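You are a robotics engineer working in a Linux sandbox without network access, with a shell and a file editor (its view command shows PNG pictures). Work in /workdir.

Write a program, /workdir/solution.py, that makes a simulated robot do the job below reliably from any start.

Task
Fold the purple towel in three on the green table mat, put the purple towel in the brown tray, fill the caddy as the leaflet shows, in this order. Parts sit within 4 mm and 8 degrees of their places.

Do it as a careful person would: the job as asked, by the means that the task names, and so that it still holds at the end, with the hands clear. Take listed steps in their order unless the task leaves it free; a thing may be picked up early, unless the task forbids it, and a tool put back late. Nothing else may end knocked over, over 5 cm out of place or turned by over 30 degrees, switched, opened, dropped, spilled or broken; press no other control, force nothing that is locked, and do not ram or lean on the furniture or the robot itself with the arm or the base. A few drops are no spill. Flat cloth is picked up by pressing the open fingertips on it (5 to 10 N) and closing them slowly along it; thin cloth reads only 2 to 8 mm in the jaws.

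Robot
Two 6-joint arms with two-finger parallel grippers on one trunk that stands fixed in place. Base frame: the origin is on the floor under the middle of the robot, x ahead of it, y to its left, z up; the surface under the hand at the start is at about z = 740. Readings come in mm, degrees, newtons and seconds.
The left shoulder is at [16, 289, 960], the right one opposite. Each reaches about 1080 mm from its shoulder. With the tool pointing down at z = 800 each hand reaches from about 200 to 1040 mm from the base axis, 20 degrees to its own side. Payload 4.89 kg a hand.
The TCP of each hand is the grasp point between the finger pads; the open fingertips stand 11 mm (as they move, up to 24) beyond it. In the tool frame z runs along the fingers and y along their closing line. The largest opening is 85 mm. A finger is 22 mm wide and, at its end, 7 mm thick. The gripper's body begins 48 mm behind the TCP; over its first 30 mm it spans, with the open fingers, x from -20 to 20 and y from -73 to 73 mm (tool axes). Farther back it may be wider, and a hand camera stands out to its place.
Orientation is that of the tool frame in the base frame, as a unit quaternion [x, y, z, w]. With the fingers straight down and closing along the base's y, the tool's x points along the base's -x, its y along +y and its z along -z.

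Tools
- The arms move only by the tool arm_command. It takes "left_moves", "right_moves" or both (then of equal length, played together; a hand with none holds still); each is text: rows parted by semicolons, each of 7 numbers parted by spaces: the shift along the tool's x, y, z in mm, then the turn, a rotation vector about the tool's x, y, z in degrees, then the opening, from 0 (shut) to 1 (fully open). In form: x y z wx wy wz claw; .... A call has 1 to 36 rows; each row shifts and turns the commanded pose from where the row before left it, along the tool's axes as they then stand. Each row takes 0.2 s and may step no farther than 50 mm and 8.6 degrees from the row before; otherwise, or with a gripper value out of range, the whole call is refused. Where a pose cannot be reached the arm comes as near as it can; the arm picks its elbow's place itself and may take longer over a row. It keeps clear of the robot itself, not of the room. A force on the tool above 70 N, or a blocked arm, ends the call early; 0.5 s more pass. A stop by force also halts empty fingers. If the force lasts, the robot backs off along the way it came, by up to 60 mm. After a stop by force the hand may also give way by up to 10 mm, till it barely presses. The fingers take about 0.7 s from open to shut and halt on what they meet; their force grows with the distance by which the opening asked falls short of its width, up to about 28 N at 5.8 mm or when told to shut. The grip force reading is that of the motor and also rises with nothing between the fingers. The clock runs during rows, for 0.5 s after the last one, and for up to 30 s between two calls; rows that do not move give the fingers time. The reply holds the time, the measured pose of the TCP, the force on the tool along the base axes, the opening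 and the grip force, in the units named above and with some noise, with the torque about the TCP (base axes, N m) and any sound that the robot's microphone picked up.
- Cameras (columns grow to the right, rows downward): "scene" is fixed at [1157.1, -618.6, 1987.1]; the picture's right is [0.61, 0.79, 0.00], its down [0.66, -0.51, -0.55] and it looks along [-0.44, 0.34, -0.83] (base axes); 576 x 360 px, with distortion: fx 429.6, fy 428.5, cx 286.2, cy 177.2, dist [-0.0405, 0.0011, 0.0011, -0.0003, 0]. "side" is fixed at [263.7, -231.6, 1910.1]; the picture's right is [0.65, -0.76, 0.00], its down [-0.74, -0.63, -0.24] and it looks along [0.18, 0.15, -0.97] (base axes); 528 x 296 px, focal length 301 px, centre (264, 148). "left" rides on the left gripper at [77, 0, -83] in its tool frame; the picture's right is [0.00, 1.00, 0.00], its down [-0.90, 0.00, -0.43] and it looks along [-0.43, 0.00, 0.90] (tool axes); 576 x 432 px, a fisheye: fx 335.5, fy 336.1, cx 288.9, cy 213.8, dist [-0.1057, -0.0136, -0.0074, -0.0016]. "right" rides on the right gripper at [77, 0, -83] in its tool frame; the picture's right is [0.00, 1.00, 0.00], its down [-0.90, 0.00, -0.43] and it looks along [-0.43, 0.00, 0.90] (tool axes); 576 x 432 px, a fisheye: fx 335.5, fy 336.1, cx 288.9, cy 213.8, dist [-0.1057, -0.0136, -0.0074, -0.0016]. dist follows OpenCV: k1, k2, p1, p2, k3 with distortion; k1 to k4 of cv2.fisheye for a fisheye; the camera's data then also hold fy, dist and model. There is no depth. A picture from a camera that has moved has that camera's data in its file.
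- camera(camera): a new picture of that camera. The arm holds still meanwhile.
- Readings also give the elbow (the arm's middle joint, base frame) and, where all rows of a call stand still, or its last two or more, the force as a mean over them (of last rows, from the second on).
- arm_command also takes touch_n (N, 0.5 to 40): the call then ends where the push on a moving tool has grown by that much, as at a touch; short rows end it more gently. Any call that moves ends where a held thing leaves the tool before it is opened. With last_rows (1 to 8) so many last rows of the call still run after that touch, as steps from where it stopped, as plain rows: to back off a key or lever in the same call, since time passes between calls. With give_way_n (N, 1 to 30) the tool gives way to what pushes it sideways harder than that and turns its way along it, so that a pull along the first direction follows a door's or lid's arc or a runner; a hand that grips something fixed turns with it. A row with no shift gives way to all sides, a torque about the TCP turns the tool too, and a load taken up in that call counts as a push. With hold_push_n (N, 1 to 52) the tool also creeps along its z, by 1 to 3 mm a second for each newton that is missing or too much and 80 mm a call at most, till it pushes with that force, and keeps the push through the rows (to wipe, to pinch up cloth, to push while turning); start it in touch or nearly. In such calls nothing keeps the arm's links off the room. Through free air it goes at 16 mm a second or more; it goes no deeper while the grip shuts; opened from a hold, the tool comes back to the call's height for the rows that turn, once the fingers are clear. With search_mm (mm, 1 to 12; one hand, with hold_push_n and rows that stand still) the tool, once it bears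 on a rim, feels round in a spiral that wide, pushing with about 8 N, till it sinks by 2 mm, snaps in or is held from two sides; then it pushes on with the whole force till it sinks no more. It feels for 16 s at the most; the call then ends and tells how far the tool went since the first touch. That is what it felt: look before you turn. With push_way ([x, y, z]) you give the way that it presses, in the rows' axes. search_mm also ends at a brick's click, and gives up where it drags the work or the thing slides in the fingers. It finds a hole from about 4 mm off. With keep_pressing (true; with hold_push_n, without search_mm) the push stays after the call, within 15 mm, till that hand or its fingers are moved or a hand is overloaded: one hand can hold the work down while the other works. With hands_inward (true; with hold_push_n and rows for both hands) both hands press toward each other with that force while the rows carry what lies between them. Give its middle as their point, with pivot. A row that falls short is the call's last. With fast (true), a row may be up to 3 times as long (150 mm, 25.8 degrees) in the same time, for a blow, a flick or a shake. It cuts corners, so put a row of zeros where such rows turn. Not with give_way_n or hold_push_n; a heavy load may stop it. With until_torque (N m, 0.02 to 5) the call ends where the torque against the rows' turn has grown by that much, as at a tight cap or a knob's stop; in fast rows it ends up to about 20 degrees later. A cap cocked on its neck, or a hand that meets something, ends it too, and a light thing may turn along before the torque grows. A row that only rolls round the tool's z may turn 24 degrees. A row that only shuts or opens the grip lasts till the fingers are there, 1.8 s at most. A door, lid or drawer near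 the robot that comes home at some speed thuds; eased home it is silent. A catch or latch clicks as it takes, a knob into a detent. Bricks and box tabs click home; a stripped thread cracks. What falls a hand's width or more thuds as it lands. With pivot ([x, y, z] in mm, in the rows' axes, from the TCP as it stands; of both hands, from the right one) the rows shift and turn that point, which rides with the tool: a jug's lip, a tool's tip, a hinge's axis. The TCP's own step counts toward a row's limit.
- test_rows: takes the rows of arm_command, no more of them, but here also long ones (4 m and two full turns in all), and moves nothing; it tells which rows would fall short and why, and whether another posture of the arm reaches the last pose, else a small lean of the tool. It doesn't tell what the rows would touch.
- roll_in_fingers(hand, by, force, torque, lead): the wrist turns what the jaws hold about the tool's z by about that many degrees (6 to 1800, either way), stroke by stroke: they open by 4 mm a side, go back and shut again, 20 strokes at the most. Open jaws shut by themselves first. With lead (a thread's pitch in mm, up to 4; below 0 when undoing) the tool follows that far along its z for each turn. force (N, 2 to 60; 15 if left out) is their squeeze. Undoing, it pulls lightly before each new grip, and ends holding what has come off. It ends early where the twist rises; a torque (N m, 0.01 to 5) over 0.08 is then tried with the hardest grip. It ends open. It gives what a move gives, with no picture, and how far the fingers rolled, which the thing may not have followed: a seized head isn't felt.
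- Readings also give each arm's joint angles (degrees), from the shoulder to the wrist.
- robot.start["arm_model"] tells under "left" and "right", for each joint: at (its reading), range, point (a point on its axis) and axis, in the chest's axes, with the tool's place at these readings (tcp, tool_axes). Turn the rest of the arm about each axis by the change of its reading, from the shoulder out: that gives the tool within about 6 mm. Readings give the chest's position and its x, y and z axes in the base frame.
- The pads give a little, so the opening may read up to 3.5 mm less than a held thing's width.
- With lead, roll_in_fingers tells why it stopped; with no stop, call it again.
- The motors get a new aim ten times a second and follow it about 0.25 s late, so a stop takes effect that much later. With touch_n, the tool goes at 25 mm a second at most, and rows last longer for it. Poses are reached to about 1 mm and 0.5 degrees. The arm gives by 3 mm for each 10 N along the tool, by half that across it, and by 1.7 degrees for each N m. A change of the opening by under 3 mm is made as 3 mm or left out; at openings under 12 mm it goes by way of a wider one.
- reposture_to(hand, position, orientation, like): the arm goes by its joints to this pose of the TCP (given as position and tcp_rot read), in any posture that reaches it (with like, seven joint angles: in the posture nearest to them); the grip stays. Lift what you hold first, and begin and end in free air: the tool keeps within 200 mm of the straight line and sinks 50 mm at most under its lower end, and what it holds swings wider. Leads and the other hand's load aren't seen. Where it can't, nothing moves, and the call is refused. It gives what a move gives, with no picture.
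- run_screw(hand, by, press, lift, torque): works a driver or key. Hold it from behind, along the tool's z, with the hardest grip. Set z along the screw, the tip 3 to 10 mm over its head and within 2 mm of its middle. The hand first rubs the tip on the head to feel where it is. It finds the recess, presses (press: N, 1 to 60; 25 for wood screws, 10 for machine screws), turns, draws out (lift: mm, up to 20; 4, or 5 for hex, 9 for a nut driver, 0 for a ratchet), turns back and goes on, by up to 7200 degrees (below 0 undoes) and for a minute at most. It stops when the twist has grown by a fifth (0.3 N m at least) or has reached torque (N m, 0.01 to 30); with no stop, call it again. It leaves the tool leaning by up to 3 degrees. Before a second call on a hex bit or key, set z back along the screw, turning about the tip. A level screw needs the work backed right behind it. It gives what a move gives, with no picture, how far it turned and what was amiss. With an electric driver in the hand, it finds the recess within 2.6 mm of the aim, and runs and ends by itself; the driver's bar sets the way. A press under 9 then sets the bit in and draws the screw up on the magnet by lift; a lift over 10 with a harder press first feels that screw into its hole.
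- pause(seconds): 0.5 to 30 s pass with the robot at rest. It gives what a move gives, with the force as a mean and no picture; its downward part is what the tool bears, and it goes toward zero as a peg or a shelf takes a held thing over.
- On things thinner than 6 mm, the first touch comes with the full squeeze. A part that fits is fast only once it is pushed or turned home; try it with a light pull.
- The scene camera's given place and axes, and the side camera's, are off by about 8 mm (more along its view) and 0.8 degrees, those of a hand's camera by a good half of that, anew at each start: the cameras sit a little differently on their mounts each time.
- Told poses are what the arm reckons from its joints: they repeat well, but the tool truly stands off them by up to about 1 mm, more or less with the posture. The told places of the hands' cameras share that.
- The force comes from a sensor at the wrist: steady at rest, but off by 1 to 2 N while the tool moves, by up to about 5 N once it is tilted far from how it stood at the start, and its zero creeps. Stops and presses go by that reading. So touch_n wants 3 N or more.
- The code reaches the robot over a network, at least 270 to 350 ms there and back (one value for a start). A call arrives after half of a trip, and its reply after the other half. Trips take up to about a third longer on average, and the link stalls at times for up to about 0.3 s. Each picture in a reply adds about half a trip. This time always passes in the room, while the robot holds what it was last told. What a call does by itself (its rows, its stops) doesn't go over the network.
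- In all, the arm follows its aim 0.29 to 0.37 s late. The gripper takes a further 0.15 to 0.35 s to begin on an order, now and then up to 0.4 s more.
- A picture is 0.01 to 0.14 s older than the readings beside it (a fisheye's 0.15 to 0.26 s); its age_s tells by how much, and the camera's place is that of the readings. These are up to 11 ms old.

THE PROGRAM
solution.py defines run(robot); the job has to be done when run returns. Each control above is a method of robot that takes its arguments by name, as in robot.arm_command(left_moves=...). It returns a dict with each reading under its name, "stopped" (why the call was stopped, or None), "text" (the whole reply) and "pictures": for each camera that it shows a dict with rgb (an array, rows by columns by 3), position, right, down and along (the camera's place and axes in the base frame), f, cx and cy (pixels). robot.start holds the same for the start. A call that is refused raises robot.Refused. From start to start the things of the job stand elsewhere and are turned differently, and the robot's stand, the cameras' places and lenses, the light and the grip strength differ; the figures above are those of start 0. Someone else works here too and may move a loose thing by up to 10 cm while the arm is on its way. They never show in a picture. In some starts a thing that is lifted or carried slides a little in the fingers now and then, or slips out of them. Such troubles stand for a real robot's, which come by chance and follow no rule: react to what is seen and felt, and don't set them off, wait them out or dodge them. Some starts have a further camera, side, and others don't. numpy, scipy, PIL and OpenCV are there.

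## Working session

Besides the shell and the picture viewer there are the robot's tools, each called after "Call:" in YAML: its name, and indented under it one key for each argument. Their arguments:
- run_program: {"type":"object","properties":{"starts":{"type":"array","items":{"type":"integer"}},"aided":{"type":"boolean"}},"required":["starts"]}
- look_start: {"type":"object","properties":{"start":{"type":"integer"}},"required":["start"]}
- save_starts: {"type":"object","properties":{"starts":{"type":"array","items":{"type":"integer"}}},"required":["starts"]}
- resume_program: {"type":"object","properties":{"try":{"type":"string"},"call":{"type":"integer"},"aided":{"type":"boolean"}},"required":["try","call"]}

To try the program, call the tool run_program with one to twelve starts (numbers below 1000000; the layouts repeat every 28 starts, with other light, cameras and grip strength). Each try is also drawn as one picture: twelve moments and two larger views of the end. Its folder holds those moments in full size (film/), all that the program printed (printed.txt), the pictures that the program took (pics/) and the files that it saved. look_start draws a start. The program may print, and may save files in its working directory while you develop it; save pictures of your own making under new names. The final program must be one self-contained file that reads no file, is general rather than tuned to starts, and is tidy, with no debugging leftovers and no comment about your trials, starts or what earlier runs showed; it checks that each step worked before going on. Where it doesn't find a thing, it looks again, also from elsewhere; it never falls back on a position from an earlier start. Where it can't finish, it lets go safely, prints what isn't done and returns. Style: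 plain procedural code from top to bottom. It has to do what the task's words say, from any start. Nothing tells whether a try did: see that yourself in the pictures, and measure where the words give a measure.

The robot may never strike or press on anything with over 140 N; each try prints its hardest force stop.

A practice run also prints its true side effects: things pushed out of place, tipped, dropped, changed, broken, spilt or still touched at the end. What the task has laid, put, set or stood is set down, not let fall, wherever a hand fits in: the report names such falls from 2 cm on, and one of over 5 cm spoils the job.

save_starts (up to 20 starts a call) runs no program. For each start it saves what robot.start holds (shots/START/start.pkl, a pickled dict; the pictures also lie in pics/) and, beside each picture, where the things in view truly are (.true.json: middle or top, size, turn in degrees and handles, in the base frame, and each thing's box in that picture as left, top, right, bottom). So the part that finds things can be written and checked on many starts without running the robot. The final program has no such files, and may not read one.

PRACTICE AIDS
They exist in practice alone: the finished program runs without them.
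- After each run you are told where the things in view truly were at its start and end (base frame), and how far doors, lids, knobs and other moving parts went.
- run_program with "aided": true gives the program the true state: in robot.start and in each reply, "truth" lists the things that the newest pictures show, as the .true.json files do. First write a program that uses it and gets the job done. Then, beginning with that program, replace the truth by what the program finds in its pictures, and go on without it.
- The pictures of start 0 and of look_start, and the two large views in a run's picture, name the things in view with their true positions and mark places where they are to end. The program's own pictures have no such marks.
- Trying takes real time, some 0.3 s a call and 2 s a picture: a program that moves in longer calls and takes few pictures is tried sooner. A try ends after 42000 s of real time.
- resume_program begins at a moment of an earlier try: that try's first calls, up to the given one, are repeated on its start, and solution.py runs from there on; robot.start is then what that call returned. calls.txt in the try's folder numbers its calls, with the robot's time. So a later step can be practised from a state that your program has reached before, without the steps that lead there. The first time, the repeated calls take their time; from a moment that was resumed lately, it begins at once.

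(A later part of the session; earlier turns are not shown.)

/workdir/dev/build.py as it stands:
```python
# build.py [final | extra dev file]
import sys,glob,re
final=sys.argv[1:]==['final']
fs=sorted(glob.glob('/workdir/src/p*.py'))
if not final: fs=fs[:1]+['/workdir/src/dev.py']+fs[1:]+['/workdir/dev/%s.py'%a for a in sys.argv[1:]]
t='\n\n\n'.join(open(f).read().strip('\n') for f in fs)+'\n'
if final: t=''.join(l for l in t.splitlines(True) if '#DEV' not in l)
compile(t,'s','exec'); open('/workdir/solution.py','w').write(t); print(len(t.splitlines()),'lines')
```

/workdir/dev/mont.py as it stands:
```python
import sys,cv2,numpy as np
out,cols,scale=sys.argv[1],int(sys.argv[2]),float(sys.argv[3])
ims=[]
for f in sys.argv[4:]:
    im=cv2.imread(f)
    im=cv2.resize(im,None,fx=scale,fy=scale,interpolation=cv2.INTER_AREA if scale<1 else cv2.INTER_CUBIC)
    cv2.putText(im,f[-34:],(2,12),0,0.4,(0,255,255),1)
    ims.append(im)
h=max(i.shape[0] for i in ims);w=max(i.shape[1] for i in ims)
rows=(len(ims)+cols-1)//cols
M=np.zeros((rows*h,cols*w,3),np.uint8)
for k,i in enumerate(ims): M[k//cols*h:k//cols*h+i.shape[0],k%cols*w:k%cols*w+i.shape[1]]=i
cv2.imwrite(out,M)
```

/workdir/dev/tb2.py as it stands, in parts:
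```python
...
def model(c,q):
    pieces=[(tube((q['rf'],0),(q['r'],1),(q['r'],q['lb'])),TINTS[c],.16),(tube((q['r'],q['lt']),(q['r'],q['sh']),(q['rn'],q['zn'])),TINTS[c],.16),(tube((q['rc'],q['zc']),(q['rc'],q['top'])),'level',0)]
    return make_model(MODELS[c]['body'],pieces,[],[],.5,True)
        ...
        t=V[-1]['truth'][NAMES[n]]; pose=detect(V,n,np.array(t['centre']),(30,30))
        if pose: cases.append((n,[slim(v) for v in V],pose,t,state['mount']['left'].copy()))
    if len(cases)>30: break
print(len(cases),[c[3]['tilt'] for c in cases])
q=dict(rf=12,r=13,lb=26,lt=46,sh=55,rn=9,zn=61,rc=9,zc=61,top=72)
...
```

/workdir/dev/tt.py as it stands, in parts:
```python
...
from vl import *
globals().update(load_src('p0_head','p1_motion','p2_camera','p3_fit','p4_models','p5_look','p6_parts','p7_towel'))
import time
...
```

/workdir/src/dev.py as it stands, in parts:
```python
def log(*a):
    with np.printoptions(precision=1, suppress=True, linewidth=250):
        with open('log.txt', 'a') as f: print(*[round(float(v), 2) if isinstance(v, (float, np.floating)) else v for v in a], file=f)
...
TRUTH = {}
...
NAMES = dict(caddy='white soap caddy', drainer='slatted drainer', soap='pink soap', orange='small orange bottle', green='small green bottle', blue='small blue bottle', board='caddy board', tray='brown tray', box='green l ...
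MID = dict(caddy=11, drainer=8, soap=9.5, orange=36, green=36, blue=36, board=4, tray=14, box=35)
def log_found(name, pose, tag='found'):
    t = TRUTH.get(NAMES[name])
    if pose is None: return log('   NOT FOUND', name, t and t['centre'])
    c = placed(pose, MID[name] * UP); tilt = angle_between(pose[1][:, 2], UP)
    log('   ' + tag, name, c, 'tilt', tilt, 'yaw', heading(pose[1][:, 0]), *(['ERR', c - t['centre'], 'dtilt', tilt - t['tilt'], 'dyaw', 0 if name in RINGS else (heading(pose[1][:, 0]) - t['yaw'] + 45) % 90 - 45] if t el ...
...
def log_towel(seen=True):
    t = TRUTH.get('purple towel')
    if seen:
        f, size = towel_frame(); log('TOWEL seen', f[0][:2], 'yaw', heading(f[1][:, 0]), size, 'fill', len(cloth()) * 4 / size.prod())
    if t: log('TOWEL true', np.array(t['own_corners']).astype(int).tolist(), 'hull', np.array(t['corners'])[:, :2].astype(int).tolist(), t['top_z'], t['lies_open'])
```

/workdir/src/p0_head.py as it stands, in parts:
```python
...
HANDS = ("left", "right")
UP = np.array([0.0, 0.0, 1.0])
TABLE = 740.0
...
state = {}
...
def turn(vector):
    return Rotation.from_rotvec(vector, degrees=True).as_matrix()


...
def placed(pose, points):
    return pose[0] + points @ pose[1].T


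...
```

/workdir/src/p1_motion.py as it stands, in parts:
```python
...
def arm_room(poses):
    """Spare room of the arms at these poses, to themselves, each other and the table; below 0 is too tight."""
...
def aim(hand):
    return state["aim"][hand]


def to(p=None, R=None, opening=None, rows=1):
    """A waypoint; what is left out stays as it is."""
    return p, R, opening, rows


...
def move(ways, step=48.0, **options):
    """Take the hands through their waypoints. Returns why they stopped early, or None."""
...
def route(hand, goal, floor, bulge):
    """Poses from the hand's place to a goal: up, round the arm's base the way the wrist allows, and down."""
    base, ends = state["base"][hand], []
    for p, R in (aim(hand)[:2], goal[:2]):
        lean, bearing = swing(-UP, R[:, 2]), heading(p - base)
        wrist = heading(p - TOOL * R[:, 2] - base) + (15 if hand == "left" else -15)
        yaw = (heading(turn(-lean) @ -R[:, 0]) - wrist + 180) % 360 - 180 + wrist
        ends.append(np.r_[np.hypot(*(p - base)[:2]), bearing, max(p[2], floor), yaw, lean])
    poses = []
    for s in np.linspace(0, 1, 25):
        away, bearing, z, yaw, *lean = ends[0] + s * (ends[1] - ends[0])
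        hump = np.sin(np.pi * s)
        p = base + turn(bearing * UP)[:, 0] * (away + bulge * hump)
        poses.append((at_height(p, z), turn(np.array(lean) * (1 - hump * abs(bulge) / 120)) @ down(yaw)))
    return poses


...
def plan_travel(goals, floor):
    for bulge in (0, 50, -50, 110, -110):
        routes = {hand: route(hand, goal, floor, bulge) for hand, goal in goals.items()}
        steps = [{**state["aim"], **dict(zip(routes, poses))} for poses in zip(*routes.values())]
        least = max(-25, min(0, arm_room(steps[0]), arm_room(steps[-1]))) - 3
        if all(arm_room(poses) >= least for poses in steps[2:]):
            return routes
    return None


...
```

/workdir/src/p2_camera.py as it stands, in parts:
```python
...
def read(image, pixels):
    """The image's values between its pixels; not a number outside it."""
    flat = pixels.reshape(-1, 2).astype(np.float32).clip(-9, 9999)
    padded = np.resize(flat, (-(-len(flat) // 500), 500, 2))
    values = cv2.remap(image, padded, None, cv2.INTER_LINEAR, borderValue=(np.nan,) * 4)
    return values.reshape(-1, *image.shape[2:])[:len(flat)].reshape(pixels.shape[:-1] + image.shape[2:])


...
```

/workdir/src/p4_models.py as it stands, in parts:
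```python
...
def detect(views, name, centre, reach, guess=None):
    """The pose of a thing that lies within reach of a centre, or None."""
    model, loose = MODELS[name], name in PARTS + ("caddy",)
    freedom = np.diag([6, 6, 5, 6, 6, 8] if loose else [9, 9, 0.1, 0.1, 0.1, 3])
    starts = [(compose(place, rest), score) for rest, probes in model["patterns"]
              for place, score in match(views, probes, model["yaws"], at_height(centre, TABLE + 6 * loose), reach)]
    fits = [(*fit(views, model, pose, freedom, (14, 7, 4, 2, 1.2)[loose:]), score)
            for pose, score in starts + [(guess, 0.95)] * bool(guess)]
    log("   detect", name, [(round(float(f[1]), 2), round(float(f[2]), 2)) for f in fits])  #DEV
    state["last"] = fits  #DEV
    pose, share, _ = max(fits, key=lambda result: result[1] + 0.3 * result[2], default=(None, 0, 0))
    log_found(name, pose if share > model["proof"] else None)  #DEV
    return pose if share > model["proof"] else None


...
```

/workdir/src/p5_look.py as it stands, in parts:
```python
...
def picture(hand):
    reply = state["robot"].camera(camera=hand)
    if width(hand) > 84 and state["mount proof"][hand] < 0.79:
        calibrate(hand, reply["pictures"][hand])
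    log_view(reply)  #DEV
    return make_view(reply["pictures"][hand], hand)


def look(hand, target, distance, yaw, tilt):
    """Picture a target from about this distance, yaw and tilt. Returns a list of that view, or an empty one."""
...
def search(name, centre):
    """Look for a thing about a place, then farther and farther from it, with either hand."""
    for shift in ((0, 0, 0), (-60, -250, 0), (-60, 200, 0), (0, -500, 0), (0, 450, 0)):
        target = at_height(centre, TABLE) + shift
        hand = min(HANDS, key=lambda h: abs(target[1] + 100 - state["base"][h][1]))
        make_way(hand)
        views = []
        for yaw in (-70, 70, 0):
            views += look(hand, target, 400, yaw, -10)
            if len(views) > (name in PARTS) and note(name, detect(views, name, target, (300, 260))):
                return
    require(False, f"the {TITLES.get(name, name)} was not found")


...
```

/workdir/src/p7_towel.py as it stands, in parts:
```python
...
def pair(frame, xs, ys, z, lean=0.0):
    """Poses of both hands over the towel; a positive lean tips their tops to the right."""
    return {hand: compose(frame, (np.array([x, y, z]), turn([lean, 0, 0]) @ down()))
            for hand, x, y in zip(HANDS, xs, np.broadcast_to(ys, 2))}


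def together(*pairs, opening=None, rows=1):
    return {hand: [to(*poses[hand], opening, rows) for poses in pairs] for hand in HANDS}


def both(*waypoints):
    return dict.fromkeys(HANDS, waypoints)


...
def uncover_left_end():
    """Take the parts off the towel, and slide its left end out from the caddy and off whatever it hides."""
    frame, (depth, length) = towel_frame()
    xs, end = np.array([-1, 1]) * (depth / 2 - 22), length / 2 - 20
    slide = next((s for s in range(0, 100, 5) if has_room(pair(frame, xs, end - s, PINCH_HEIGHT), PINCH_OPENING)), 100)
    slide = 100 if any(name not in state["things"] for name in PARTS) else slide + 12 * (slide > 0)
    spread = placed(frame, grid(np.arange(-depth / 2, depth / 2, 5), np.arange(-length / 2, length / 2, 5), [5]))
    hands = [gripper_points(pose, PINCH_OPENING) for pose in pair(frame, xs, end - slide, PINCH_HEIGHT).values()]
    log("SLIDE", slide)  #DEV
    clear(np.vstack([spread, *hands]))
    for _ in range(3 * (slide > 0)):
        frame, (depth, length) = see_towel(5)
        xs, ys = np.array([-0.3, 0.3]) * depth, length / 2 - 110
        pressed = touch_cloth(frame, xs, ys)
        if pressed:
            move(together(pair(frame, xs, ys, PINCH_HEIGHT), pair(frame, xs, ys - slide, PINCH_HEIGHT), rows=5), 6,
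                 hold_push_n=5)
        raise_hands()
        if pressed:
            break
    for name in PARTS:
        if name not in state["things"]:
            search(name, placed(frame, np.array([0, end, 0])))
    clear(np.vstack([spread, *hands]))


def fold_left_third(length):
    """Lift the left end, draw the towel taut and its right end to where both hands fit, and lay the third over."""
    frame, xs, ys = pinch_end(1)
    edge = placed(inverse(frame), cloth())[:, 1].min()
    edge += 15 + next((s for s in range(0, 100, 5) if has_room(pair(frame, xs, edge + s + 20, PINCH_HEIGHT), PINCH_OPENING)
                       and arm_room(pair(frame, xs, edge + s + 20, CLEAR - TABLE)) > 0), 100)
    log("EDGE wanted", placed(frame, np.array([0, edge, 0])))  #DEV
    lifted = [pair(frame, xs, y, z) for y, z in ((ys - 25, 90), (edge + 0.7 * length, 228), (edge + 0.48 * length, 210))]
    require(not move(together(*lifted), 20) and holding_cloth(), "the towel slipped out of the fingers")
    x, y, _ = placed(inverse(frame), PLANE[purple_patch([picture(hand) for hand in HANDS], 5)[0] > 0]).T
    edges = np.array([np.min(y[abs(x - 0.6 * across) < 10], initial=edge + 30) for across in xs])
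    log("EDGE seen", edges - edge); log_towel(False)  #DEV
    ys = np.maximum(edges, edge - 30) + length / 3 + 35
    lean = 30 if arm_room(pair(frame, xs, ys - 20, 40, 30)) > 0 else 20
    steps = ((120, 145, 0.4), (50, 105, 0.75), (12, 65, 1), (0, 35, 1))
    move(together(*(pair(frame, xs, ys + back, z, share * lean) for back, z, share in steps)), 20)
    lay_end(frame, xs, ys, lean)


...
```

View /tmp/m.jpg

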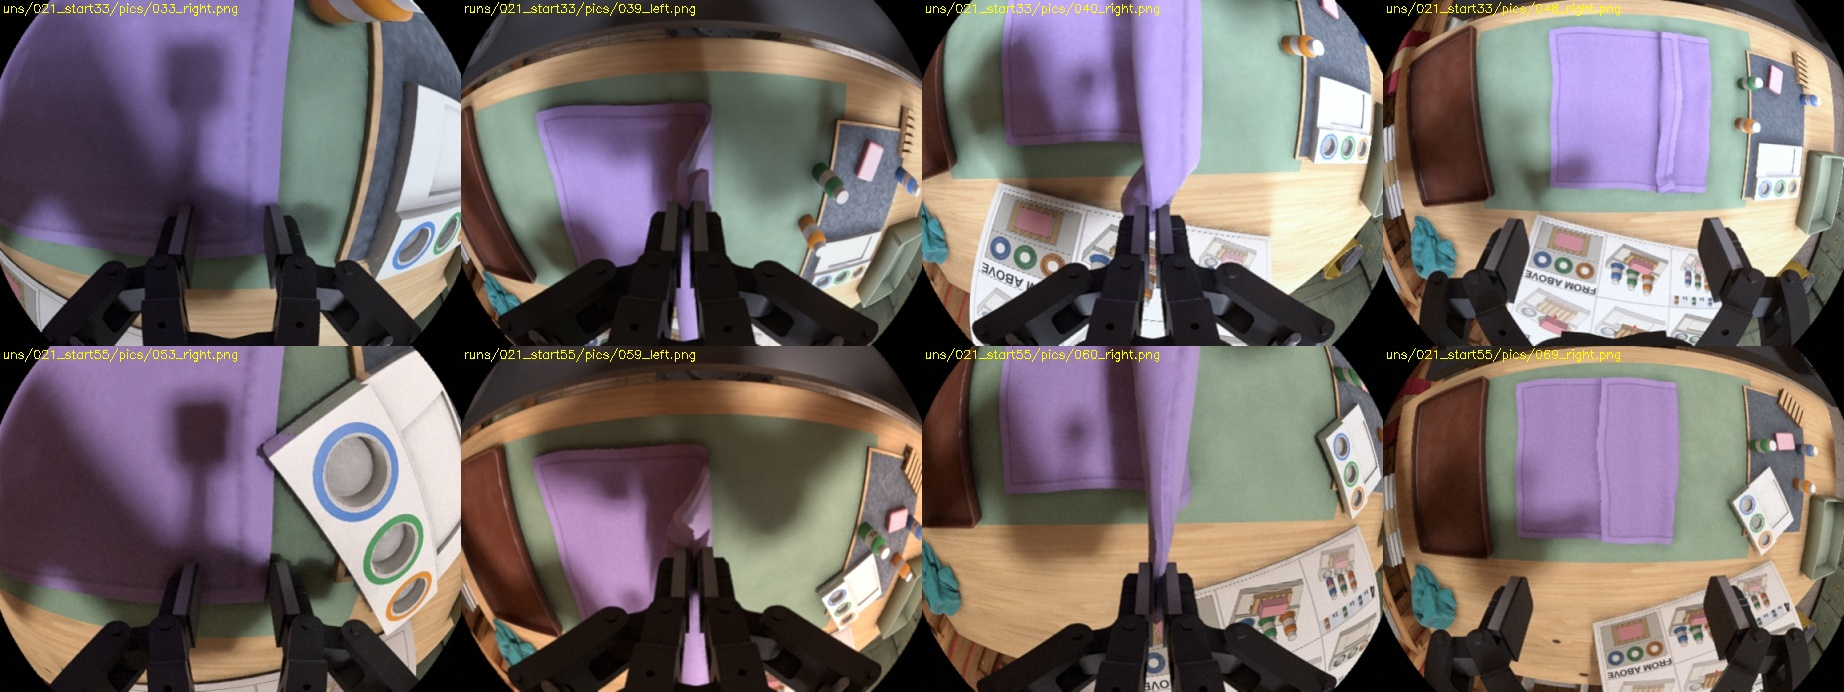

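```bash
cd /workdir && cat > dev/ed.py <<'EOF'
def sub(f,a,b,c=1):
    f='/workdir/src/'+f+'.py'; s=open(f).read(); assert a in s,(f,a); open(f,'w').write(s.replace(a,b,c))
def cut(f,a,b,new):
    f='/workdir/src/'+f+'.py'; s=open(f).read(); i=s.index(a); j=s.index(b,i) if b else len(s); open(f,'w').write(s[:i]+new+s[j:])
EOF
python3 - <<'EOF'
import sys; sys.path.insert(0,'dev')
from ed import *
sub('p1_motion','''    for bulge in (0, 50, -50, 110, -110):
        routes = {hand: route(hand, goal, floor, bulge) for hand, goal in goals.items()}
        steps = [{**state["aim"], **dict(zip(routes, poses))} for poses in zip(*routes.values())]
        least = max(-25, min(0, arm_room(steps[0]), arm_room(steps[-1]))) - 3
        if all(arm_room(poses) >= least for poses in steps[2:]):
            return routes
    return None''','''    """The most direct routes on which the arms have room all the way, or None."""
    choices = [[route(hand, goal, floor, bulge) for bulge in (0, 50, -50, 110, -110, -180)]
               for hand, goal in goals.items()]
    for routes in itertools.product(*choices):
        steps = [{**state["aim"], **dict(zip(goals, poses))} for poses in zip(*routes)]
        least = max(-25, min(0, arm_room(steps[0]), arm_room(steps[-1]))) - 3
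        if all(arm_room(poses) >= least for poses in steps[2:]):
            return dict(zip(goals, routes))
    return None''')
sub('p1_motion','(1 - hump * abs(bulge) / 120)','(1 - hump * min(1, abs(bulge) / 120))')
sub('p7_towel','xs, ys = np.array([-0.3, 0.3]) * depth, length / 2 - 110','ys = length / 2 - 110')
sub('p5_look','look(hand, target, 400, yaw, -10)','look(hand, target, 400, yaw, -28)')
sub('p4_models','''    log_found(name, pose if share''','''    if pose:
        pose = pose[0] + max(0, TABLE - placed(pose, model["body"])[:, 2].min()) * UP, pose[1]
    log_found(name, pose if share''')
sub('p7_towel','''    steps = ((120''','''    log("lean", lean)  #DEV
    steps = ((120''')
EOF
cat > dev/t_fold.py <<'EOF'
def survey(centre):
    for t in state['robot'].start['truth']: TRUTH.setdefault(t['name'], t)
    for n, N in NAMES.items():
        if N in TRUTH and n != 'tray':
            t = TRUTH[N]; state['things'][n] = (np.array(t['centre']) - MID[n] * UP, turn((t['yaw'] + 90 * (n in ('board', 'box'))) * UP))
def fill_caddy(): pass
def towel_to_tray(): pass
def lay_end(frame, xs, ys, lean):
    rng = np.random.default_rng(int(state['robot'].start['pictures']['scene']['position'][0] * 1000) % 100000)
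    S, dz, k = rng.choice([40, 60]), rng.choice([4, 8]), rng.choice([0, 1])
    log('VARIANT', S, dz, k)
    onward = ys - S * np.sign(lean); z = aim("left")[0][2] - TABLE
    move(both(to(opening=25, rows=3), to(rows=2)))
    picture('right'); log_towel(False)
    state["held"] = dict.fromkeys(HANDS)
    move(together(pair(frame, xs, ys - 10 * np.sign(lean), z + dz * 0.7, lean * (0.75 + 0.25 * k)), pair(frame, xs, onward, z + dz, lean * k), pair(frame, xs, onward, 170), rows=3), 30)
EOF
python3 dev/build.py t_fold
```

```text
1429 lines
```

Call:
run_program:
  starts: [33,61,89,117,145,201,229,257]
  aided: true

```text
start 33: the program ran to its end; ended at 96 s after 37 calls; force stops 0; side effects: none; picture: runs/022_start33/film.png
truly, at the start (base frame, mm): purple towel middle [405.0, -209.0, 743.0], its own corners [[249.0, -433.0, 744.0], [547.0, -436.0, 743.0], [555.0, 6.0, 745.0], [257.0, 9.0, 743.0]], 100% lying open; green table mat top [405.0, -210.0, 740.0], turned -90.0 degrees; tray top [396.0, -591.0, 745.0], turned -82.0 degrees; white soap caddy middle [511.0, 142.0, 759.0], turned -90.0 degrees; slatted drainer middle [268.0, 227.0, 753.0], turned 175.0 degrees; pink soap middle [316.0, 119.0, 757.0], turned -14.0 degrees; small orange bottle middle [419.0, 33.0, 776.0], turned 156.0 degrees; small green bottle middle [338.0, 39.0, 776.0], turned 112.0 degrees; small blue bottle middle [342.0, 222.0, 784.0], turned 63.0 degrees; caddy board middle [419.0, 142.0, 744.0], turned -90.0 degrees; green linen box middle [560.0, 320.0, 775.0], turned -90.0 degrees; leaflet middle [745.0, -185.0, 873.0], turned -105.0 degrees; brown tray middle [396.0, -591.0, 754.0], turned -82.0 degrees
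truly, at the end (base frame, mm): purple towel middle [403.0, -116.0, 750.0], its own corners [[252.0, -45.0, 761.0], [541.0, -42.0, 768.0], [555.0, -161.0, 750.0], [262.0, -181.0, 756.0]], 35% lying open; green table mat top [405.0, -210.0, 740.0], turned -90.0 degrees; tray top [396.0, -591.0, 745.0], turned -82.0 degrees; white soap caddy middle [511.0, 142.0, 759.0], turned -90.0 degrees; slatted drainer middle [268.0, 227.0, 753.0], turned 175.0 degrees; pink soap middle [316.0, 119.0, 757.0], turned -14.0 degrees; small orange bottle middle [419.0, 33.0, 776.0], turned 156.0 degrees; small green bottle middle [338.0, 39.0, 776.0], turned 112.0 degrees; small blue bottle middle [342.0, 222.0, 784.0], turned 63.0 degrees; brown tray middle [396.0, -591.0, 754.0], turned -82.0 degrees; green linen box middle [560.0, 320.0, 775.0], turned -90.0 degrees; caddy board middle [419.0, 142.0, 744.0], turned -90.0 degrees; leaflet middle [745.0, -185.0, 873.0], turned -105.0 degrees
Done: the towel lies folded in the tray and the caddy is filled.

start 61: the program ran to its end; ended at 169 s after 71 calls; force stops 0; side effects: none; picture: runs/022_start61/film.png
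truly, at the start (base frame, mm): purple towel middle [405.0, -209.0, 743.0], its own corners [[249.0, -433.0, 744.0], [547.0, -436.0, 743.0], [555.0, 6.0, 745.0], [257.0, 9.0, 743.0]], 100% lying open; green table mat top [405.0, -210.0, 740.0], turned -90.0 degrees; tray top [396.0, -591.0, 745.0], turned -82.0 degrees; white soap caddy middle [511.0, 142.0, 759.0], turned -90.0 degrees; slatted drainer middle [268.0, 227.0, 753.0], turned 175.0 degrees; pink soap middle [316.0, 119.0, 757.0], turned -14.0 degrees; small orange bottle middle [419.0, 33.0, 776.0], turned 156.0 degrees; small green bottle middle [338.0, 39.0, 776.0], turned 112.0 degrees; small blue bottle middle [342.0, 222.0, 784.0], turned 63.0 degrees; leaflet middle [745.0, -185.0, 873.0], turned -105.0 degrees; caddy board middle [419.0, 142.0, 744.0], turned -90.0 degrees; green linen box middle [560.0, 320.0, 775.0], turned -90.0 degrees; brown tray middle [396.0, -591.0, 754.0], turned -82.0 degrees; teal t-shirt middle [740.0, -713.0, 770.0], its own corners (two of the hem, then the upper outer ends) [[686.0, -729.0, 741.0], [698.0, -667.0, 741.0], [722.0, -617.0, 741.0], [785.0, -731.0, 741.0]], the middle of its top edge [728.0, -662.0, 773.0], 21% lying open
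truly, at the end (base frame, mm): purple towel middle [405.0, -118.0, 751.0], its own corners [[259.0, -84.0, 756.0], [546.0, -117.0, 761.0], [547.0, -185.0, 754.0], [256.0, -141.0, 768.0]], 32% lying open; green table mat top [405.0, -210.0, 740.0], turned -90.0 degrees; tray top [396.0, -591.0, 745.0], turned -82.0 degrees; white soap caddy middle [511.0, 142.0, 759.0], turned -90.0 degrees; slatted drainer middle [268.0, 227.0, 753.0], turned 175.0 degrees; pink soap middle [316.0, 119.0, 757.0], turned -14.0 degrees; small orange bottle middle [392.0, 168.0, 784.0], turned 156.0 degrees; small green bottle middle [392.0, 77.0, 784.0], turned 112.0 degrees; small blue bottle middle [342.0, 222.0, 784.0], turned 63.0 degrees; brown tray middle [396.0, -591.0, 754.0], turned -82.0 degrees; green linen box middle [560.0, 320.0, 775.0], turned -90.0 degrees; caddy board middle [419.0, 142.0, 744.0], turned -90.0 degrees; leaflet middle [745.0, -185.0, 873.0], turned -105.0 degrees
Done: the towel lies folded in the tray and the caddy is filled.

start 89: the program ran to its end; ended at 137 s after 55 calls; force stops 0; side effects: none; picture: runs/022_start89/film.png
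truly, at the start (base frame, mm): purple towel middle [405.0, -209.0, 743.0], its own corners [[249.0, -433.0, 744.0], [547.0, -436.0, 743.0], [555.0, 6.0, 745.0], [257.0, 9.0, 743.0]], 100% lying open; green table mat top [405.0, -210.0, 740.0], turned -90.0 degrees; tray top [396.0, -591.0, 745.0], turned -82.0 degrees; white soap caddy middle [511.0, 142.0, 759.0], turned -90.0 degrees; slatted drainer middle [268.0, 227.0, 753.0], turned 175.0 degrees; pink soap middle [316.0, 119.0, 757.0], turned -14.0 degrees; small orange bottle middle [419.0, 33.0, 776.0], turned 157.0 degrees; small green bottle middle [338.0, 40.0, 776.0], turned 112.0 degrees; small blue bottle middle [342.0, 222.0, 784.0], turned 63.0 degrees; leaflet middle [745.0, -185.0, 873.0], turned -105.0 degrees; green linen box middle [560.0, 320.0, 775.0], turned -90.0 degrees; caddy board middle [419.0, 143.0, 744.0], turned -90.0 degrees; brown tray middle [396.0, -591.0, 754.0], turned -82.0 degrees
truly, at the end (base frame, mm): purple towel middle [398.0, -129.0, 751.0], its own corners [[255.0, -56.0, 774.0], [539.0, -58.0, 766.0], [545.0, -186.0, 764.0], [264.0, -157.0, 764.0]], 32% lying open; green table mat top [405.0, -210.0, 740.0], turned -90.0 degrees; tray top [396.0, -591.0, 745.0], turned -82.0 degrees; white soap caddy middle [511.0, 142.0, 759.0], turned -90.0 degrees; slatted drainer middle [268.0, 227.0, 753.0], turned 175.0 degrees; pink soap middle [316.0, 119.0, 757.0], turned -14.0 degrees; small orange bottle middle [394.0, 169.0, 784.0], turned 171.0 degrees; small green bottle middle [338.0, 40.0, 776.0], turned 112.0 degrees; small blue bottle middle [342.0, 222.0, 784.0], turned 63.0 degrees; brown tray middle [396.0, -591.0, 754.0], turned -82.0 degrees; green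 linen box middle [560.0, 320.0, 775.0], turned -90.0 degrees; caddy board middle [419.0, 143.0, 744.0], turned -90.0 degrees; leaflet middle [745.0, -185.0, 873.0], turned -105.0 degrees
Done: the towel lies folded in the tray and the caddy is filled.

start 117: the program ran to its end; ended at 133 s after 55 calls; force stops 0; side effects: none; picture: runs/022_start117/film.png
truly, at the start (base frame, mm): purple towel middle [405.0, -209.0, 743.0], its own corners [[249.0, -433.0, 744.0], [547.0, -436.0, 743.0], [555.0, 6.0, 745.0], [257.0, 9.0, 743.0]], 100% lying open; green table mat top [405.0, -210.0, 740.0], turned -90.0 degrees; tray top [396.0, -591.0, 745.0], turned -82.0 degrees; white soap caddy middle [511.0, 142.0, 759.0], turned -90.0 degrees; slatted drainer middle [268.0, 227.0, 753.0], turned 175.0 degrees; pink soap middle [316.0, 119.0, 757.0], turned -14.0 degrees; small orange bottle middle [419.0, 33.0, 776.0], turned 156.0 degrees; small green bottle middle [338.0, 39.0, 776.0], turned 112.0 degrees; small blue bottle middle [342.0, 222.0, 784.0], turned 63.0 degrees; caddy board middle [419.0, 142.0, 744.0], turned -90.0 degrees; leaflet middle [745.0, -185.0, 873.0], turned -105.0 degrees; green linen box middle [560.0, 320.0, 775.0], turned -90.0 degrees; teal t-shirt middle [740.0, -713.0, 770.0], its own corners (two of the hem, then the upper outer ends) [[686.0, -729.0, 741.0], [698.0, -667.0, 741.0], [722.0, -617.0, 741.0], [785.0, -731.0, 741.0]], the middle of its top edge [728.0, -662.0, 773.0], 21% lying open; brown tray middle [396.0, -591.0, 754.0], turned -82.0 degrees
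truly, at the end (base frame, mm): purple towel middle [398.0, -118.0, 750.0], its own corners [[247.0, -40.0, 756.0], [534.0, -37.0, 776.0], [549.0, -172.0, 753.0], [257.0, -175.0, 766.0]], 35% lying open; green table mat top [405.0, -210.0, 740.0], turned -90.0 degrees; tray top [396.0, -591.0, 745.0], turned -82.0 degrees; white soap caddy middle [511.0, 142.0, 759.0], turned -90.0 degrees; slatted drainer middle [268.0, 227.0, 753.0], turned 175.0 degrees; pink soap middle [316.0, 119.0, 757.0], turned -14.0 degrees; small orange bottle middle [393.0, 169.0, 784.0], turned 150.0 degrees; small green bottle middle [338.0, 39.0, 776.0], turned 112.0 degrees; small blue bottle middle [342.0, 222.0, 784.0], turned 63.0 degrees; brown tray middle [396.0, -591.0, 754.0], turned -82.0 degrees; green linen box middle [560.0, 320.0, 775.0], turned -90.0 degrees; caddy board middle [419.0, 142.0, 744.0], turned -90.0 degrees; leaflet middle [745.0, -185.0, 873.0], turned -105.0 degrees
Done: the towel lies folded in the tray and the caddy is filled.

start 145: the program ran to its end; ended at 138 s after 55 calls; force stops 0; side effects: none; picture: runs/022_start145/film.png
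truly, at the start (base frame, mm): purple towel middle [405.0, -209.0, 743.0], its own corners [[249.0, -433.0, 744.0], [547.0, -436.0, 743.0], [555.0, 6.0, 745.0], [257.0, 9.0, 743.0]], 100% lying open; green table mat top [405.0, -210.0, 740.0], turned -90.0 degrees; tray top [396.0, -591.0, 745.0], turned -82.0 degrees; white soap caddy middle [511.0, 142.0, 759.0], turned -90.0 degrees; slatted drainer middle [268.0, 227.0, 753.0], turned 175.0 degrees; pink soap middle [316.0, 119.0, 757.0], turned -14.0 degrees; small orange bottle middle [419.0, 33.0, 776.0], turned 157.0 degrees; small green bottle middle [338.0, 40.0, 776.0], turned 112.0 degrees; small blue bottle middle [342.0, 222.0, 784.0], turned 63.0 degrees; caddy board middle [419.0, 143.0, 744.0], turned -90.0 degrees; leaflet middle [745.0, -185.0, 873.0], turned -105.0 degrees; green linen box middle [560.0, 320.0, 775.0], turned -90.0 degrees; brown tray middle [396.0, -591.0, 754.0], turned -82.0 degrees
truly, at the end (base frame, mm): purple towel middle [404.0, -112.0, 751.0], its own corners [[260.0, -53.0, 769.0], [545.0, -61.0, 774.0], [546.0, -134.0, 755.0], [255.0, -110.0, 755.0]], 34% lying open; green table mat top [405.0, -210.0, 740.0], turned -90.0 degrees; tray top [396.0, -591.0, 745.0], turned -82.0 degrees; white soap caddy middle [511.0, 142.0, 759.0], turned -90.0 degrees; slatted drainer middle [268.0, 227.0, 753.0], turned 175.0 degrees; pink soap middle [316.0, 119.0, 757.0], turned -14.0 degrees; small orange bottle middle [394.0, 169.0, 784.0], turned 150.0 degrees; small green bottle middle [338.0, 40.0, 776.0], turned 112.0 degrees; small blue bottle middle [342.0, 222.0, 784.0], turned 63.0 degrees; brown tray middle [396.0, -591.0, 754.0], turned -82.0 degrees; green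 linen box middle [560.0, 320.0, 775.0], turned -90.0 degrees; caddy board middle [419.0, 143.0, 744.0], turned -90.0 degrees; leaflet middle [745.0, -185.0, 873.0], turned -105.0 degrees
Done: the towel lies folded in the tray and the caddy is filled.

start 201: the program ran to its end; ended at 173 s after 70 calls; force stops 0; side effects: none; picture: runs/022_start201/film.png
truly, at the start (base frame, mm): purple towel middle [405.0, -209.0, 743.0], its own corners [[249.0, -433.0, 744.0], [547.0, -436.0, 743.0], [555.0, 6.0, 745.0], [257.0, 9.0, 743.0]], 100% lying open; green table mat top [405.0, -210.0, 740.0], turned -90.0 degrees; tray top [396.0, -591.0, 745.0], turned -82.0 degrees; white soap caddy middle [511.0, 142.0, 759.0], turned -90.0 degrees; slatted drainer middle [268.0, 227.0, 753.0], turned 175.0 degrees; pink soap middle [316.0, 119.0, 757.0], turned -14.0 degrees; small orange bottle middle [419.0, 33.0, 776.0], turned 156.0 degrees; small green bottle middle [338.0, 39.0, 776.0], turned 112.0 degrees; small blue bottle middle [342.0, 222.0, 784.0], turned 63.0 degrees; leaflet middle [745.0, -185.0, 873.0], turned -105.0 degrees; caddy board middle [419.0, 142.0, 744.0], turned -90.0 degrees; green linen box middle [560.0, 320.0, 775.0], turned -90.0 degrees; teal t-shirt middle [740.0, -713.0, 770.0], its own corners (two of the hem, then the upper outer ends) [[686.0, -729.0, 741.0], [698.0, -667.0, 741.0], [722.0, -617.0, 741.0], [785.0, -731.0, 741.0]], the middle of its top edge [728.0, -662.0, 773.0], 21% lying open; brown tray middle [396.0, -591.0, 754.0], turned -82.0 degrees
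truly, at the end (base frame, mm): purple towel middle [408.0, -186.0, 745.0], its own corners [[266.0, -365.0, 745.0], [557.0, -348.0, 743.0], [551.0, -197.0, 751.0], [258.0, -191.0, 759.0]], 68% lying open; green table mat top [405.0, -210.0, 740.0], turned -90.0 degrees; tray top [396.0, -591.0, 745.0], turned -82.0 degrees; white soap caddy middle [511.0, 142.0, 759.0], turned -90.0 degrees; slatted drainer middle [268.0, 227.0, 753.0], turned 175.0 degrees; pink soap middle [316.0, 119.0, 757.0], turned -14.0 degrees; small orange bottle middle [392.0, 168.0, 784.0], turned 156.0 degrees; small green bottle middle [393.0, 77.0, 784.0], turned 117.0 degrees; small blue bottle middle [342.0, 222.0, 784.0], turned 63.0 degrees; brown tray middle [396.0, -591.0, 754.0], turned -82.0 degrees; green linen box middle [560.0, 320.0, 775.0], turned -90.0 degrees; caddy board middle [419.0, 142.0, 744.0], turned -90.0 degrees; leaflet middle [745.0, -185.0, 873.0], turned -105.0 degrees
Stopped because the towel slipped out of the fingers. Not done: fold the towel, put it in the tray, fill the caddy.

start 229: the program ran to its end; ended at 136 s after 56 calls; force stops 0; side effects: none; picture: runs/022_start229/film.png
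truly, at the start (base frame, mm): purple towel middle [405.0, -209.0, 743.0], its own corners [[249.0, -433.0, 744.0], [547.0, -436.0, 743.0], [555.0, 6.0, 745.0], [257.0, 9.0, 743.0]], 100% lying open; green table mat top [405.0, -210.0, 740.0], turned -90.0 degrees; tray top [396.0, -591.0, 745.0], turned -82.0 degrees; white soap caddy middle [511.0, 142.0, 759.0], turned -90.0 degrees; slatted drainer middle [268.0, 227.0, 753.0], turned 175.0 degrees; pink soap middle [316.0, 119.0, 757.0], turned -14.0 degrees; small orange bottle middle [419.0, 33.0, 776.0], turned 156.0 degrees; small green bottle middle [338.0, 39.0, 776.0], turned 112.0 degrees; small blue bottle middle [342.0, 222.0, 784.0], turned 63.0 degrees; leaflet middle [745.0, -185.0, 873.0], turned -105.0 degrees; caddy board middle [419.0, 142.0, 744.0], turned -90.0 degrees; teal t-shirt middle [740.0, -713.0, 770.0], its own corners (two of the hem, then the upper outer ends) [[686.0, -729.0, 741.0], [698.0, -667.0, 741.0], [722.0, -617.0, 741.0], [785.0, -731.0, 741.0]], the middle of its top edge [728.0, -662.0, 773.0], 21% lying open; brown tray middle [396.0, -591.0, 754.0], turned -82.0 degrees; green linen box middle [560.0, 320.0, 775.0], turned -90.0 degrees
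truly, at the end (base frame, mm): purple towel middle [409.0, -60.0, 752.0], its own corners [[288.0, 47.0, 763.0], [562.0, -22.0, 760.0], [575.0, -84.0, 757.0], [318.0, -52.0, 753.0]], 38% lying open; green table mat top [405.0, -210.0, 740.0], turned -90.0 degrees; tray top [396.0, -591.0, 745.0], turned -82.0 degrees; white soap caddy middle [511.0, 142.0, 759.0], turned -90.0 degrees; slatted drainer middle [268.0, 227.0, 753.0], turned 175.0 degrees; pink soap middle [316.0, 119.0, 757.0], turned -14.0 degrees; small orange bottle middle [391.0, 168.0, 784.0], turned 157.0 degrees; small green bottle middle [338.0, 39.0, 776.0], turned 112.0 degrees; small blue bottle middle [342.0, 222.0, 784.0], turned 63.0 degrees; brown tray middle [396.0, -591.0, 754.0], turned -82.0 degrees; green linen box middle [560.0, 320.0, 775.0], turned -90.0 degrees; caddy board middle [419.0, 142.0, 744.0], turned -90.0 degrees; leaflet middle [745.0, -185.0, 873.0], turned -105.0 degrees
Done: the towel lies folded in the tray and the caddy is filled.

start 257: the program ran to its end; ended at 103 s after 39 calls; force stops 0; side effects: none; picture: runs/022_start257/film.png
truly, at the start (base frame, mm): purple towel middle [405.0, -209.0, 743.0], its own corners [[249.0, -433.0, 744.0], [547.0, -436.0, 743.0], [555.0, 6.0, 745.0], [257.0, 9.0, 743.0]], 100% lying open; green table mat top [405.0, -210.0, 740.0], turned -90.0 degrees; tray top [396.0, -591.0, 745.0], turned -82.0 degrees; white soap caddy middle [511.0, 142.0, 759.0], turned -90.0 degrees; slatted drainer middle [268.0, 227.0, 753.0], turned 175.0 degrees; pink soap middle [316.0, 119.0, 757.0], turned -14.0 degrees; small orange bottle middle [419.0, 33.0, 776.0], turned 157.0 degrees; small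 green bottle middle [338.0, 40.0, 776.0], turned 112.0 degrees; small blue bottle middle [342.0, 222.0, 784.0], turned 63.0 degrees; leaflet middle [745.0, -185.0, 873.0], turned -105.0 degrees; caddy board middle [419.0, 143.0, 744.0], turned -90.0 degrees; brown tray middle [396.0, -591.0, 754.0], turned -82.0 degrees; green linen box middle [560.0, 320.0, 775.0], turned -90.0 degrees
truly, at the end (base frame, mm): purple towel middle [415.0, -119.0, 751.0], its own corners [[260.0, -52.0, 766.0], [552.0, -45.0, 772.0], [563.0, -128.0, 763.0], [279.0, -91.0, 754.0]], 36% lying open; green table mat top [405.0, -210.0, 740.0], turned -90.0 degrees; tray top [396.0, -591.0, 745.0], turned -82.0 degrees; white soap caddy middle [511.0, 142.0, 759.0], turned -90.0 degrees; slatted drainer middle [268.0, 227.0, 753.0], turned 175.0 degrees; pink soap middle [316.0, 119.0, 757.0], turned -14.0 degrees; small orange bottle middle [419.0, 33.0, 776.0], turned 157.0 degrees; small green bottle middle [338.0, 40.0, 776.0], turned 112.0 degrees; small blue bottle middle [342.0, 222.0, 784.0], turned 63.0 degrees; brown tray middle [396.0, -591.0, 754.0], turned -82.0 degrees; green linen box middle [560.0, 320.0, 775.0], turned -90.0 degrees; caddy board middle [419.0, 143.0, 744.0], turned -90.0 degrees; leaflet middle [745.0, -185.0, 873.0], turned -105.0 degrees
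Done: the towel lies folded in the tray and the caddy is filled.
```

```bash
cd /workdir; for d in runs/022_*; do echo == $d; grep -E "VARIANT|lean|TOWEL true|EDGE seen|PINCH|stopped|left the|out of reach|NO WAY|STOPPED|changed area [1-9]" $d/log.txt | grep -v " 1.0$" | sed 's/hull.*\]\]//' | cut -c1-260; done;  python3 dev/mont.py /tmp/m.jpg 4 0.8 $(for d in runs/022_*; do ls $d/pics/*.png | tail -1; done)
```

```text
== runs/022_start117
   t=39.9 l [392.2 169.1 801.4] e [-0.1  0.4  9.2] F [ 0.  -0.3  0.4] w 26.0 {'touch_n': 4} stopped in row 6 (left hand): the force on the tool changed by as much as was asked; the c 
PINCH 1 [-133.1  125.3] [196.  201.4]
EDGE seen [21.3 20.6]
TOWEL true [[239, -340, 744], [538, -346, 743], [552, -140, 923], [264, -127, 912]]  939.0 0.54
lean 30
VARIANT 40 8 1
TOWEL true [[239, -340, 744], [538, -346, 743], [548, -132, 758], [262, -114, 755]]  770.0 0.7
TOWEL true [[239, -340, 744], [538, -346, 743], [546, -173, 751], [256, -183, 754]]  759.0 0.7
PINCH -1 [-132.5  123.8] [-131.6 -128.7]
VARIANT 40 8 1
TOWEL true [[250, -84, 783], [530, -94, 763], [547, -176, 754], [257, -175, 766]]  783.0 0.34
TOWEL true [[247, -40, 756], [534, -37, 776], [549, -172, 753], [257, -175, 766]]  776.0 0.35
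== runs/022_start145
   t=38.9 l [394.3 168.3 801.2] e [ 0.9 -0.5  8.9] F [ 0.2 -0.3  0.1] w 25.9 {'touch_n': 4} stopped in row 5 (left hand): the force on the tool changed by as much as was asked; the c 
PINCH 1 [-129.   111.2] [191.1 199.5]
EDGE seen [30. 30.]
TOWEL true [[242, -327, 744], [541, -334, 743], [542, -133, 911], [252, -115, 917]]  937.0 0.51
lean 30
VARIANT 40 8 0
TOWEL true [[242, -319, 745], [540, -333, 743], [545, -113, 761], [255, -96, 756]]  764.0 0.66
TOWEL true [[242, -319, 745], [540, -333, 743], [543, -128, 772], [253, -113, 756]]  772.0 0.66
PINCH -1 [-130.1  123.3] [-122.8 -122. ]
VARIANT 40 8 0
TOWEL true [[259, -92, 765], [543, -101, 767], [546, -134, 755], [255, -110, 754]]  772.0 0.33
TOWEL true [[260, -53, 769], [545, -61, 774], [546, -134, 755], [255, -110, 755]]  774.0 0.34
== runs/022_start201
   t=40.1 l [392.2 168.  801. ] e [-0.5 -0.1  9.3] F [-0.6  0.1  0.7] w 25.6 {'touch_n': 4} stopped in row 6 (left hand): the force on the tool changed by as much as was asked; the c 
   t=70.6 l [393.4  77.1 801. ] e [0.4 0.1 9.1] F [-0.8  0.5  1.3] w 25.6 {'touch_n': 4} stopped in row 6 (left hand): the force on the tool changed by as much as was asked; the c 
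PINCH 1 [-132.5  125.5] [195.2 197.5]
EDGE seen [10.1 12.7]
TOWEL true [[249, -352, 744], [548, -353, 743], [552, -140, 923], [256, -135, 921]]  939.0 0.55
lean 30
VARIANT 40 8 1
TOWEL true [[249, -351, 744], [548, -353, 743], [552, -139, 759], [256, -134, 759]]  764.0 0.71
TOWEL true [[249, -351, 744], [548, -353, 743], [550, -182, 751], [255, -178, 759]]  759.0 0.71
PINCH -1 [-132.  122.] [-129. -129.]
   t=153.3 l [ 271.6 -304.9  824.4] e [  -0.4 -228.9   42.4] F [-0.4 -0.4 -0.4] w 0.0 r [ 526.1 -305.5  825.2] e [   0.1 -227.5   43.2] F [-0.2  0.4 -0.2] w 2.9  stopped in row 3 (left hand): the held thing left the tool; the commanded pose is now the  
STOPPED the towel slipped out of the fingers
   t=162.0 r [ 526.1 -304.6  769.3] e [-0.1  0.9  9.3] F [ 0.  -0.3  2.5] w 2.9 {'touch_n': 5} stopped in row 17 (right hand): the force on the tool changed by as much as was asked; the 
== runs/022_start229
   t=40.6 l [391.9 168.1 800.9] e [-0.6 -0.   9.3] F [ 0.3 -0.1 -0.3] w 25.6 {'touch_n': 4} stopped in row 6 (left hand): the force on the tool changed by as much as was asked; the c 
PINCH 1 [-131.8  124.5] [194.6 199.7]
EDGE seen [13.8  6.5]
TOWEL true [[233, -346, 744], [531, -358, 743], [548, -141, 922], [253, -121, 913]]  935.0 0.55
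lean 30
   t=77.2 l [275.2 -68.2 863.2] e [ 1.1 84.6 88.2] F [-0.2  0.6 -0.3] w 0.0 r [533.  -81.4 864.3] e [ 2.8 85.8 89.3] F [ 0.2  0.3 -0.1] w 2.5  stopped in row 10 (left hand): the held thing left the tool; the commanded pose is now the 
VARIANT 60 4 1
TOWEL true [[232, -343, 744], [531, -358, 743], [583, -57, 761], [326, -96, 754]]  784.0 0.77
TOWEL true [[232, -343, 744], [531, -358, 743], [583, -57, 761], [326, -96, 754]]  784.0 0.77
PINCH -1 [-133.4  121.5] [-166.4 -148.3]
VARIANT 60 4 1
TOWEL true [[271, -86, 763], [560, -55, 768], [581, -71, 757], [324, -97, 753]]  786.0 0.36
TOWEL true [[288, 47, 763], [562, -22, 760], [575, -84, 757], [318, -52, 753]]  783.0 0.38
== runs/022_start257
PINCH 1 [-131.5  120.5] [193.9 201.4]
EDGE seen [ 3.4 11.1]
TOWEL true [[262, -350, 744], [560, -346, 743], [548, -140, 909], [262, -131, 895]]  936.0 0.53
lean 30
   t=43.6 l [ 275.8 -128.6  830. ] e [ 1.2 37.7 55. ] F [-0.8  0.1 -0.1] w 0.0 r [ 527.6 -130.6  831.3] e [ 0.8 37.5 56.3] F [0.2 0.5 0.1] w 3.9  stopped in row 14 (left hand): the held thing left the tool; the commanded pose is now the 
VARIANT 60 4 1
TOWEL true [[262, -350, 744], [560, -346, 743], [562, -133, 778], [280, -69, 760]]  778.0 0.71
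TOWEL true [[262, -350, 744], [560, -346, 743], [562, -133, 778], [280, -69, 760]]  778.0 0.71
PINCH -1 [-131.  121.] [-131. -131.]
VARIANT 60 4 1
TOWEL true [[264, -95, 767], [549, -92, 775], [564, -129, 759], [279, -91, 753]]  779.0 0.35
TOWEL true [[260, -52, 766], [552, -45, 772], [563, -128, 763], [279, -91, 754]]  772.0 0.36
== runs/022_start33
PINCH 1 [-132.1  124.1] [194.7 200.4]
EDGE seen [24.4 25.8]
TOWEL true [[246, -332, 744], [545, -332, 743], [541, -122, 916], [254, -124, 909]]  935.0 0.51
lean 30
VARIANT 60 8 0
TOWEL true [[246, -331, 744], [545, -332, 743], [533, -88, 756], [261, -108, 757]]  768.0 0.68
TOWEL true [[246, -331, 744], [545, -332, 743], [551, -173, 750], [259, -173, 749]]  759.0 0.68
PINCH -1 [-130.3  124. ] [-128.7 -124.5]
VARIANT 60 8 0
TOWEL true [[254, -55, 779], [544, -59, 780], [551, -182, 750], [260, -180, 756]]  780.0 0.35
TOWEL true [[252, -45, 761], [541, -42, 768], [555, -161, 750], [262, -181, 756]]  768.0 0.35
== runs/022_start61
   t=38.8 l [392.1 167.7 801.1] e [-0.3 -0.5  9.3] F [ 0.6  0.9 -0.3] w 25.5 {'touch_n': 4} stopped in row 5 (left hand): the force on the tool changed by as much as was asked; the c 
   t=68.0 l [393.1  77.2 802.1] e [0.4 0.1 9.3] F [0.  0.  0.5] w 26.0 {'touch_n': 4} stopped in row 6 (left hand): the force on the tool changed by as much as was asked; the c 
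PINCH 1 [-129.5  126.8] [194.4 197.5]
EDGE seen [15.8 19.6]
TOWEL true [[249, -360, 744], [548, -356, 743], [552, -150, 924], [259, -143, 913]]  939.0 0.54
lean 30
VARIANT 40 8 1
TOWEL true [[248, -346, 745], [545, -356, 743], [547, -174, 775], [271, -135, 756]]  775.0 0.69
TOWEL true [[248, -346, 745], [545, -356, 743], [549, -187, 751], [257, -181, 760]]  760.0 0.69
PINCH -1 [-126.6  124.2] [-127.4 -127.8]
VARIANT 40 8 1
TOWEL true [[257, -103, 759], [546, -123, 761], [550, -187, 758], [258, -151, 767]]  773.0 0.31
TOWEL true [[259, -84, 756], [546, -117, 761], [547, -185, 754], [256, -141, 768]]  774.0 0.32
== runs/022_start89
   t=39.8 l [393.5 169.3 801.4] e [0.2 0.3 9. ] F [1.5 0.5 0.8] w 25.5 {'touch_n': 4} stopped in row 6 (left hand): the force on the tool changed by as much as was asked; the c 
PINCH 1 [-132.6  123.6] [196.2 200.5]
EDGE seen [23.  23.5]
TOWEL true [[242, -338, 744], [541, -342, 743], [551, -141, 925], [266, -126, 913]]  939.0 0.52
lean 30
VARIANT 40 4 0
TOWEL true [[242, -337, 744], [540, -342, 743], [550, -130, 759], [262, -115, 757]]  771.0 0.67
TOWEL true [[242, -337, 744], [541, -342, 743], [546, -193, 749], [268, -212, 767]]  767.0 0.65
PINCH -1 [-129.5  124.7] [-124.  -124.1]
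VARIANT 40 4 0
TOWEL true [[253, -122, 763], [523, -119, 771], [545, -185, 764], [265, -163, 766]]  777.0 0.32
TOWEL true [[255, -56, 774], [539, -58, 766], [545, -186, 764], [264, -157, 764]]  774.0 0.32
```

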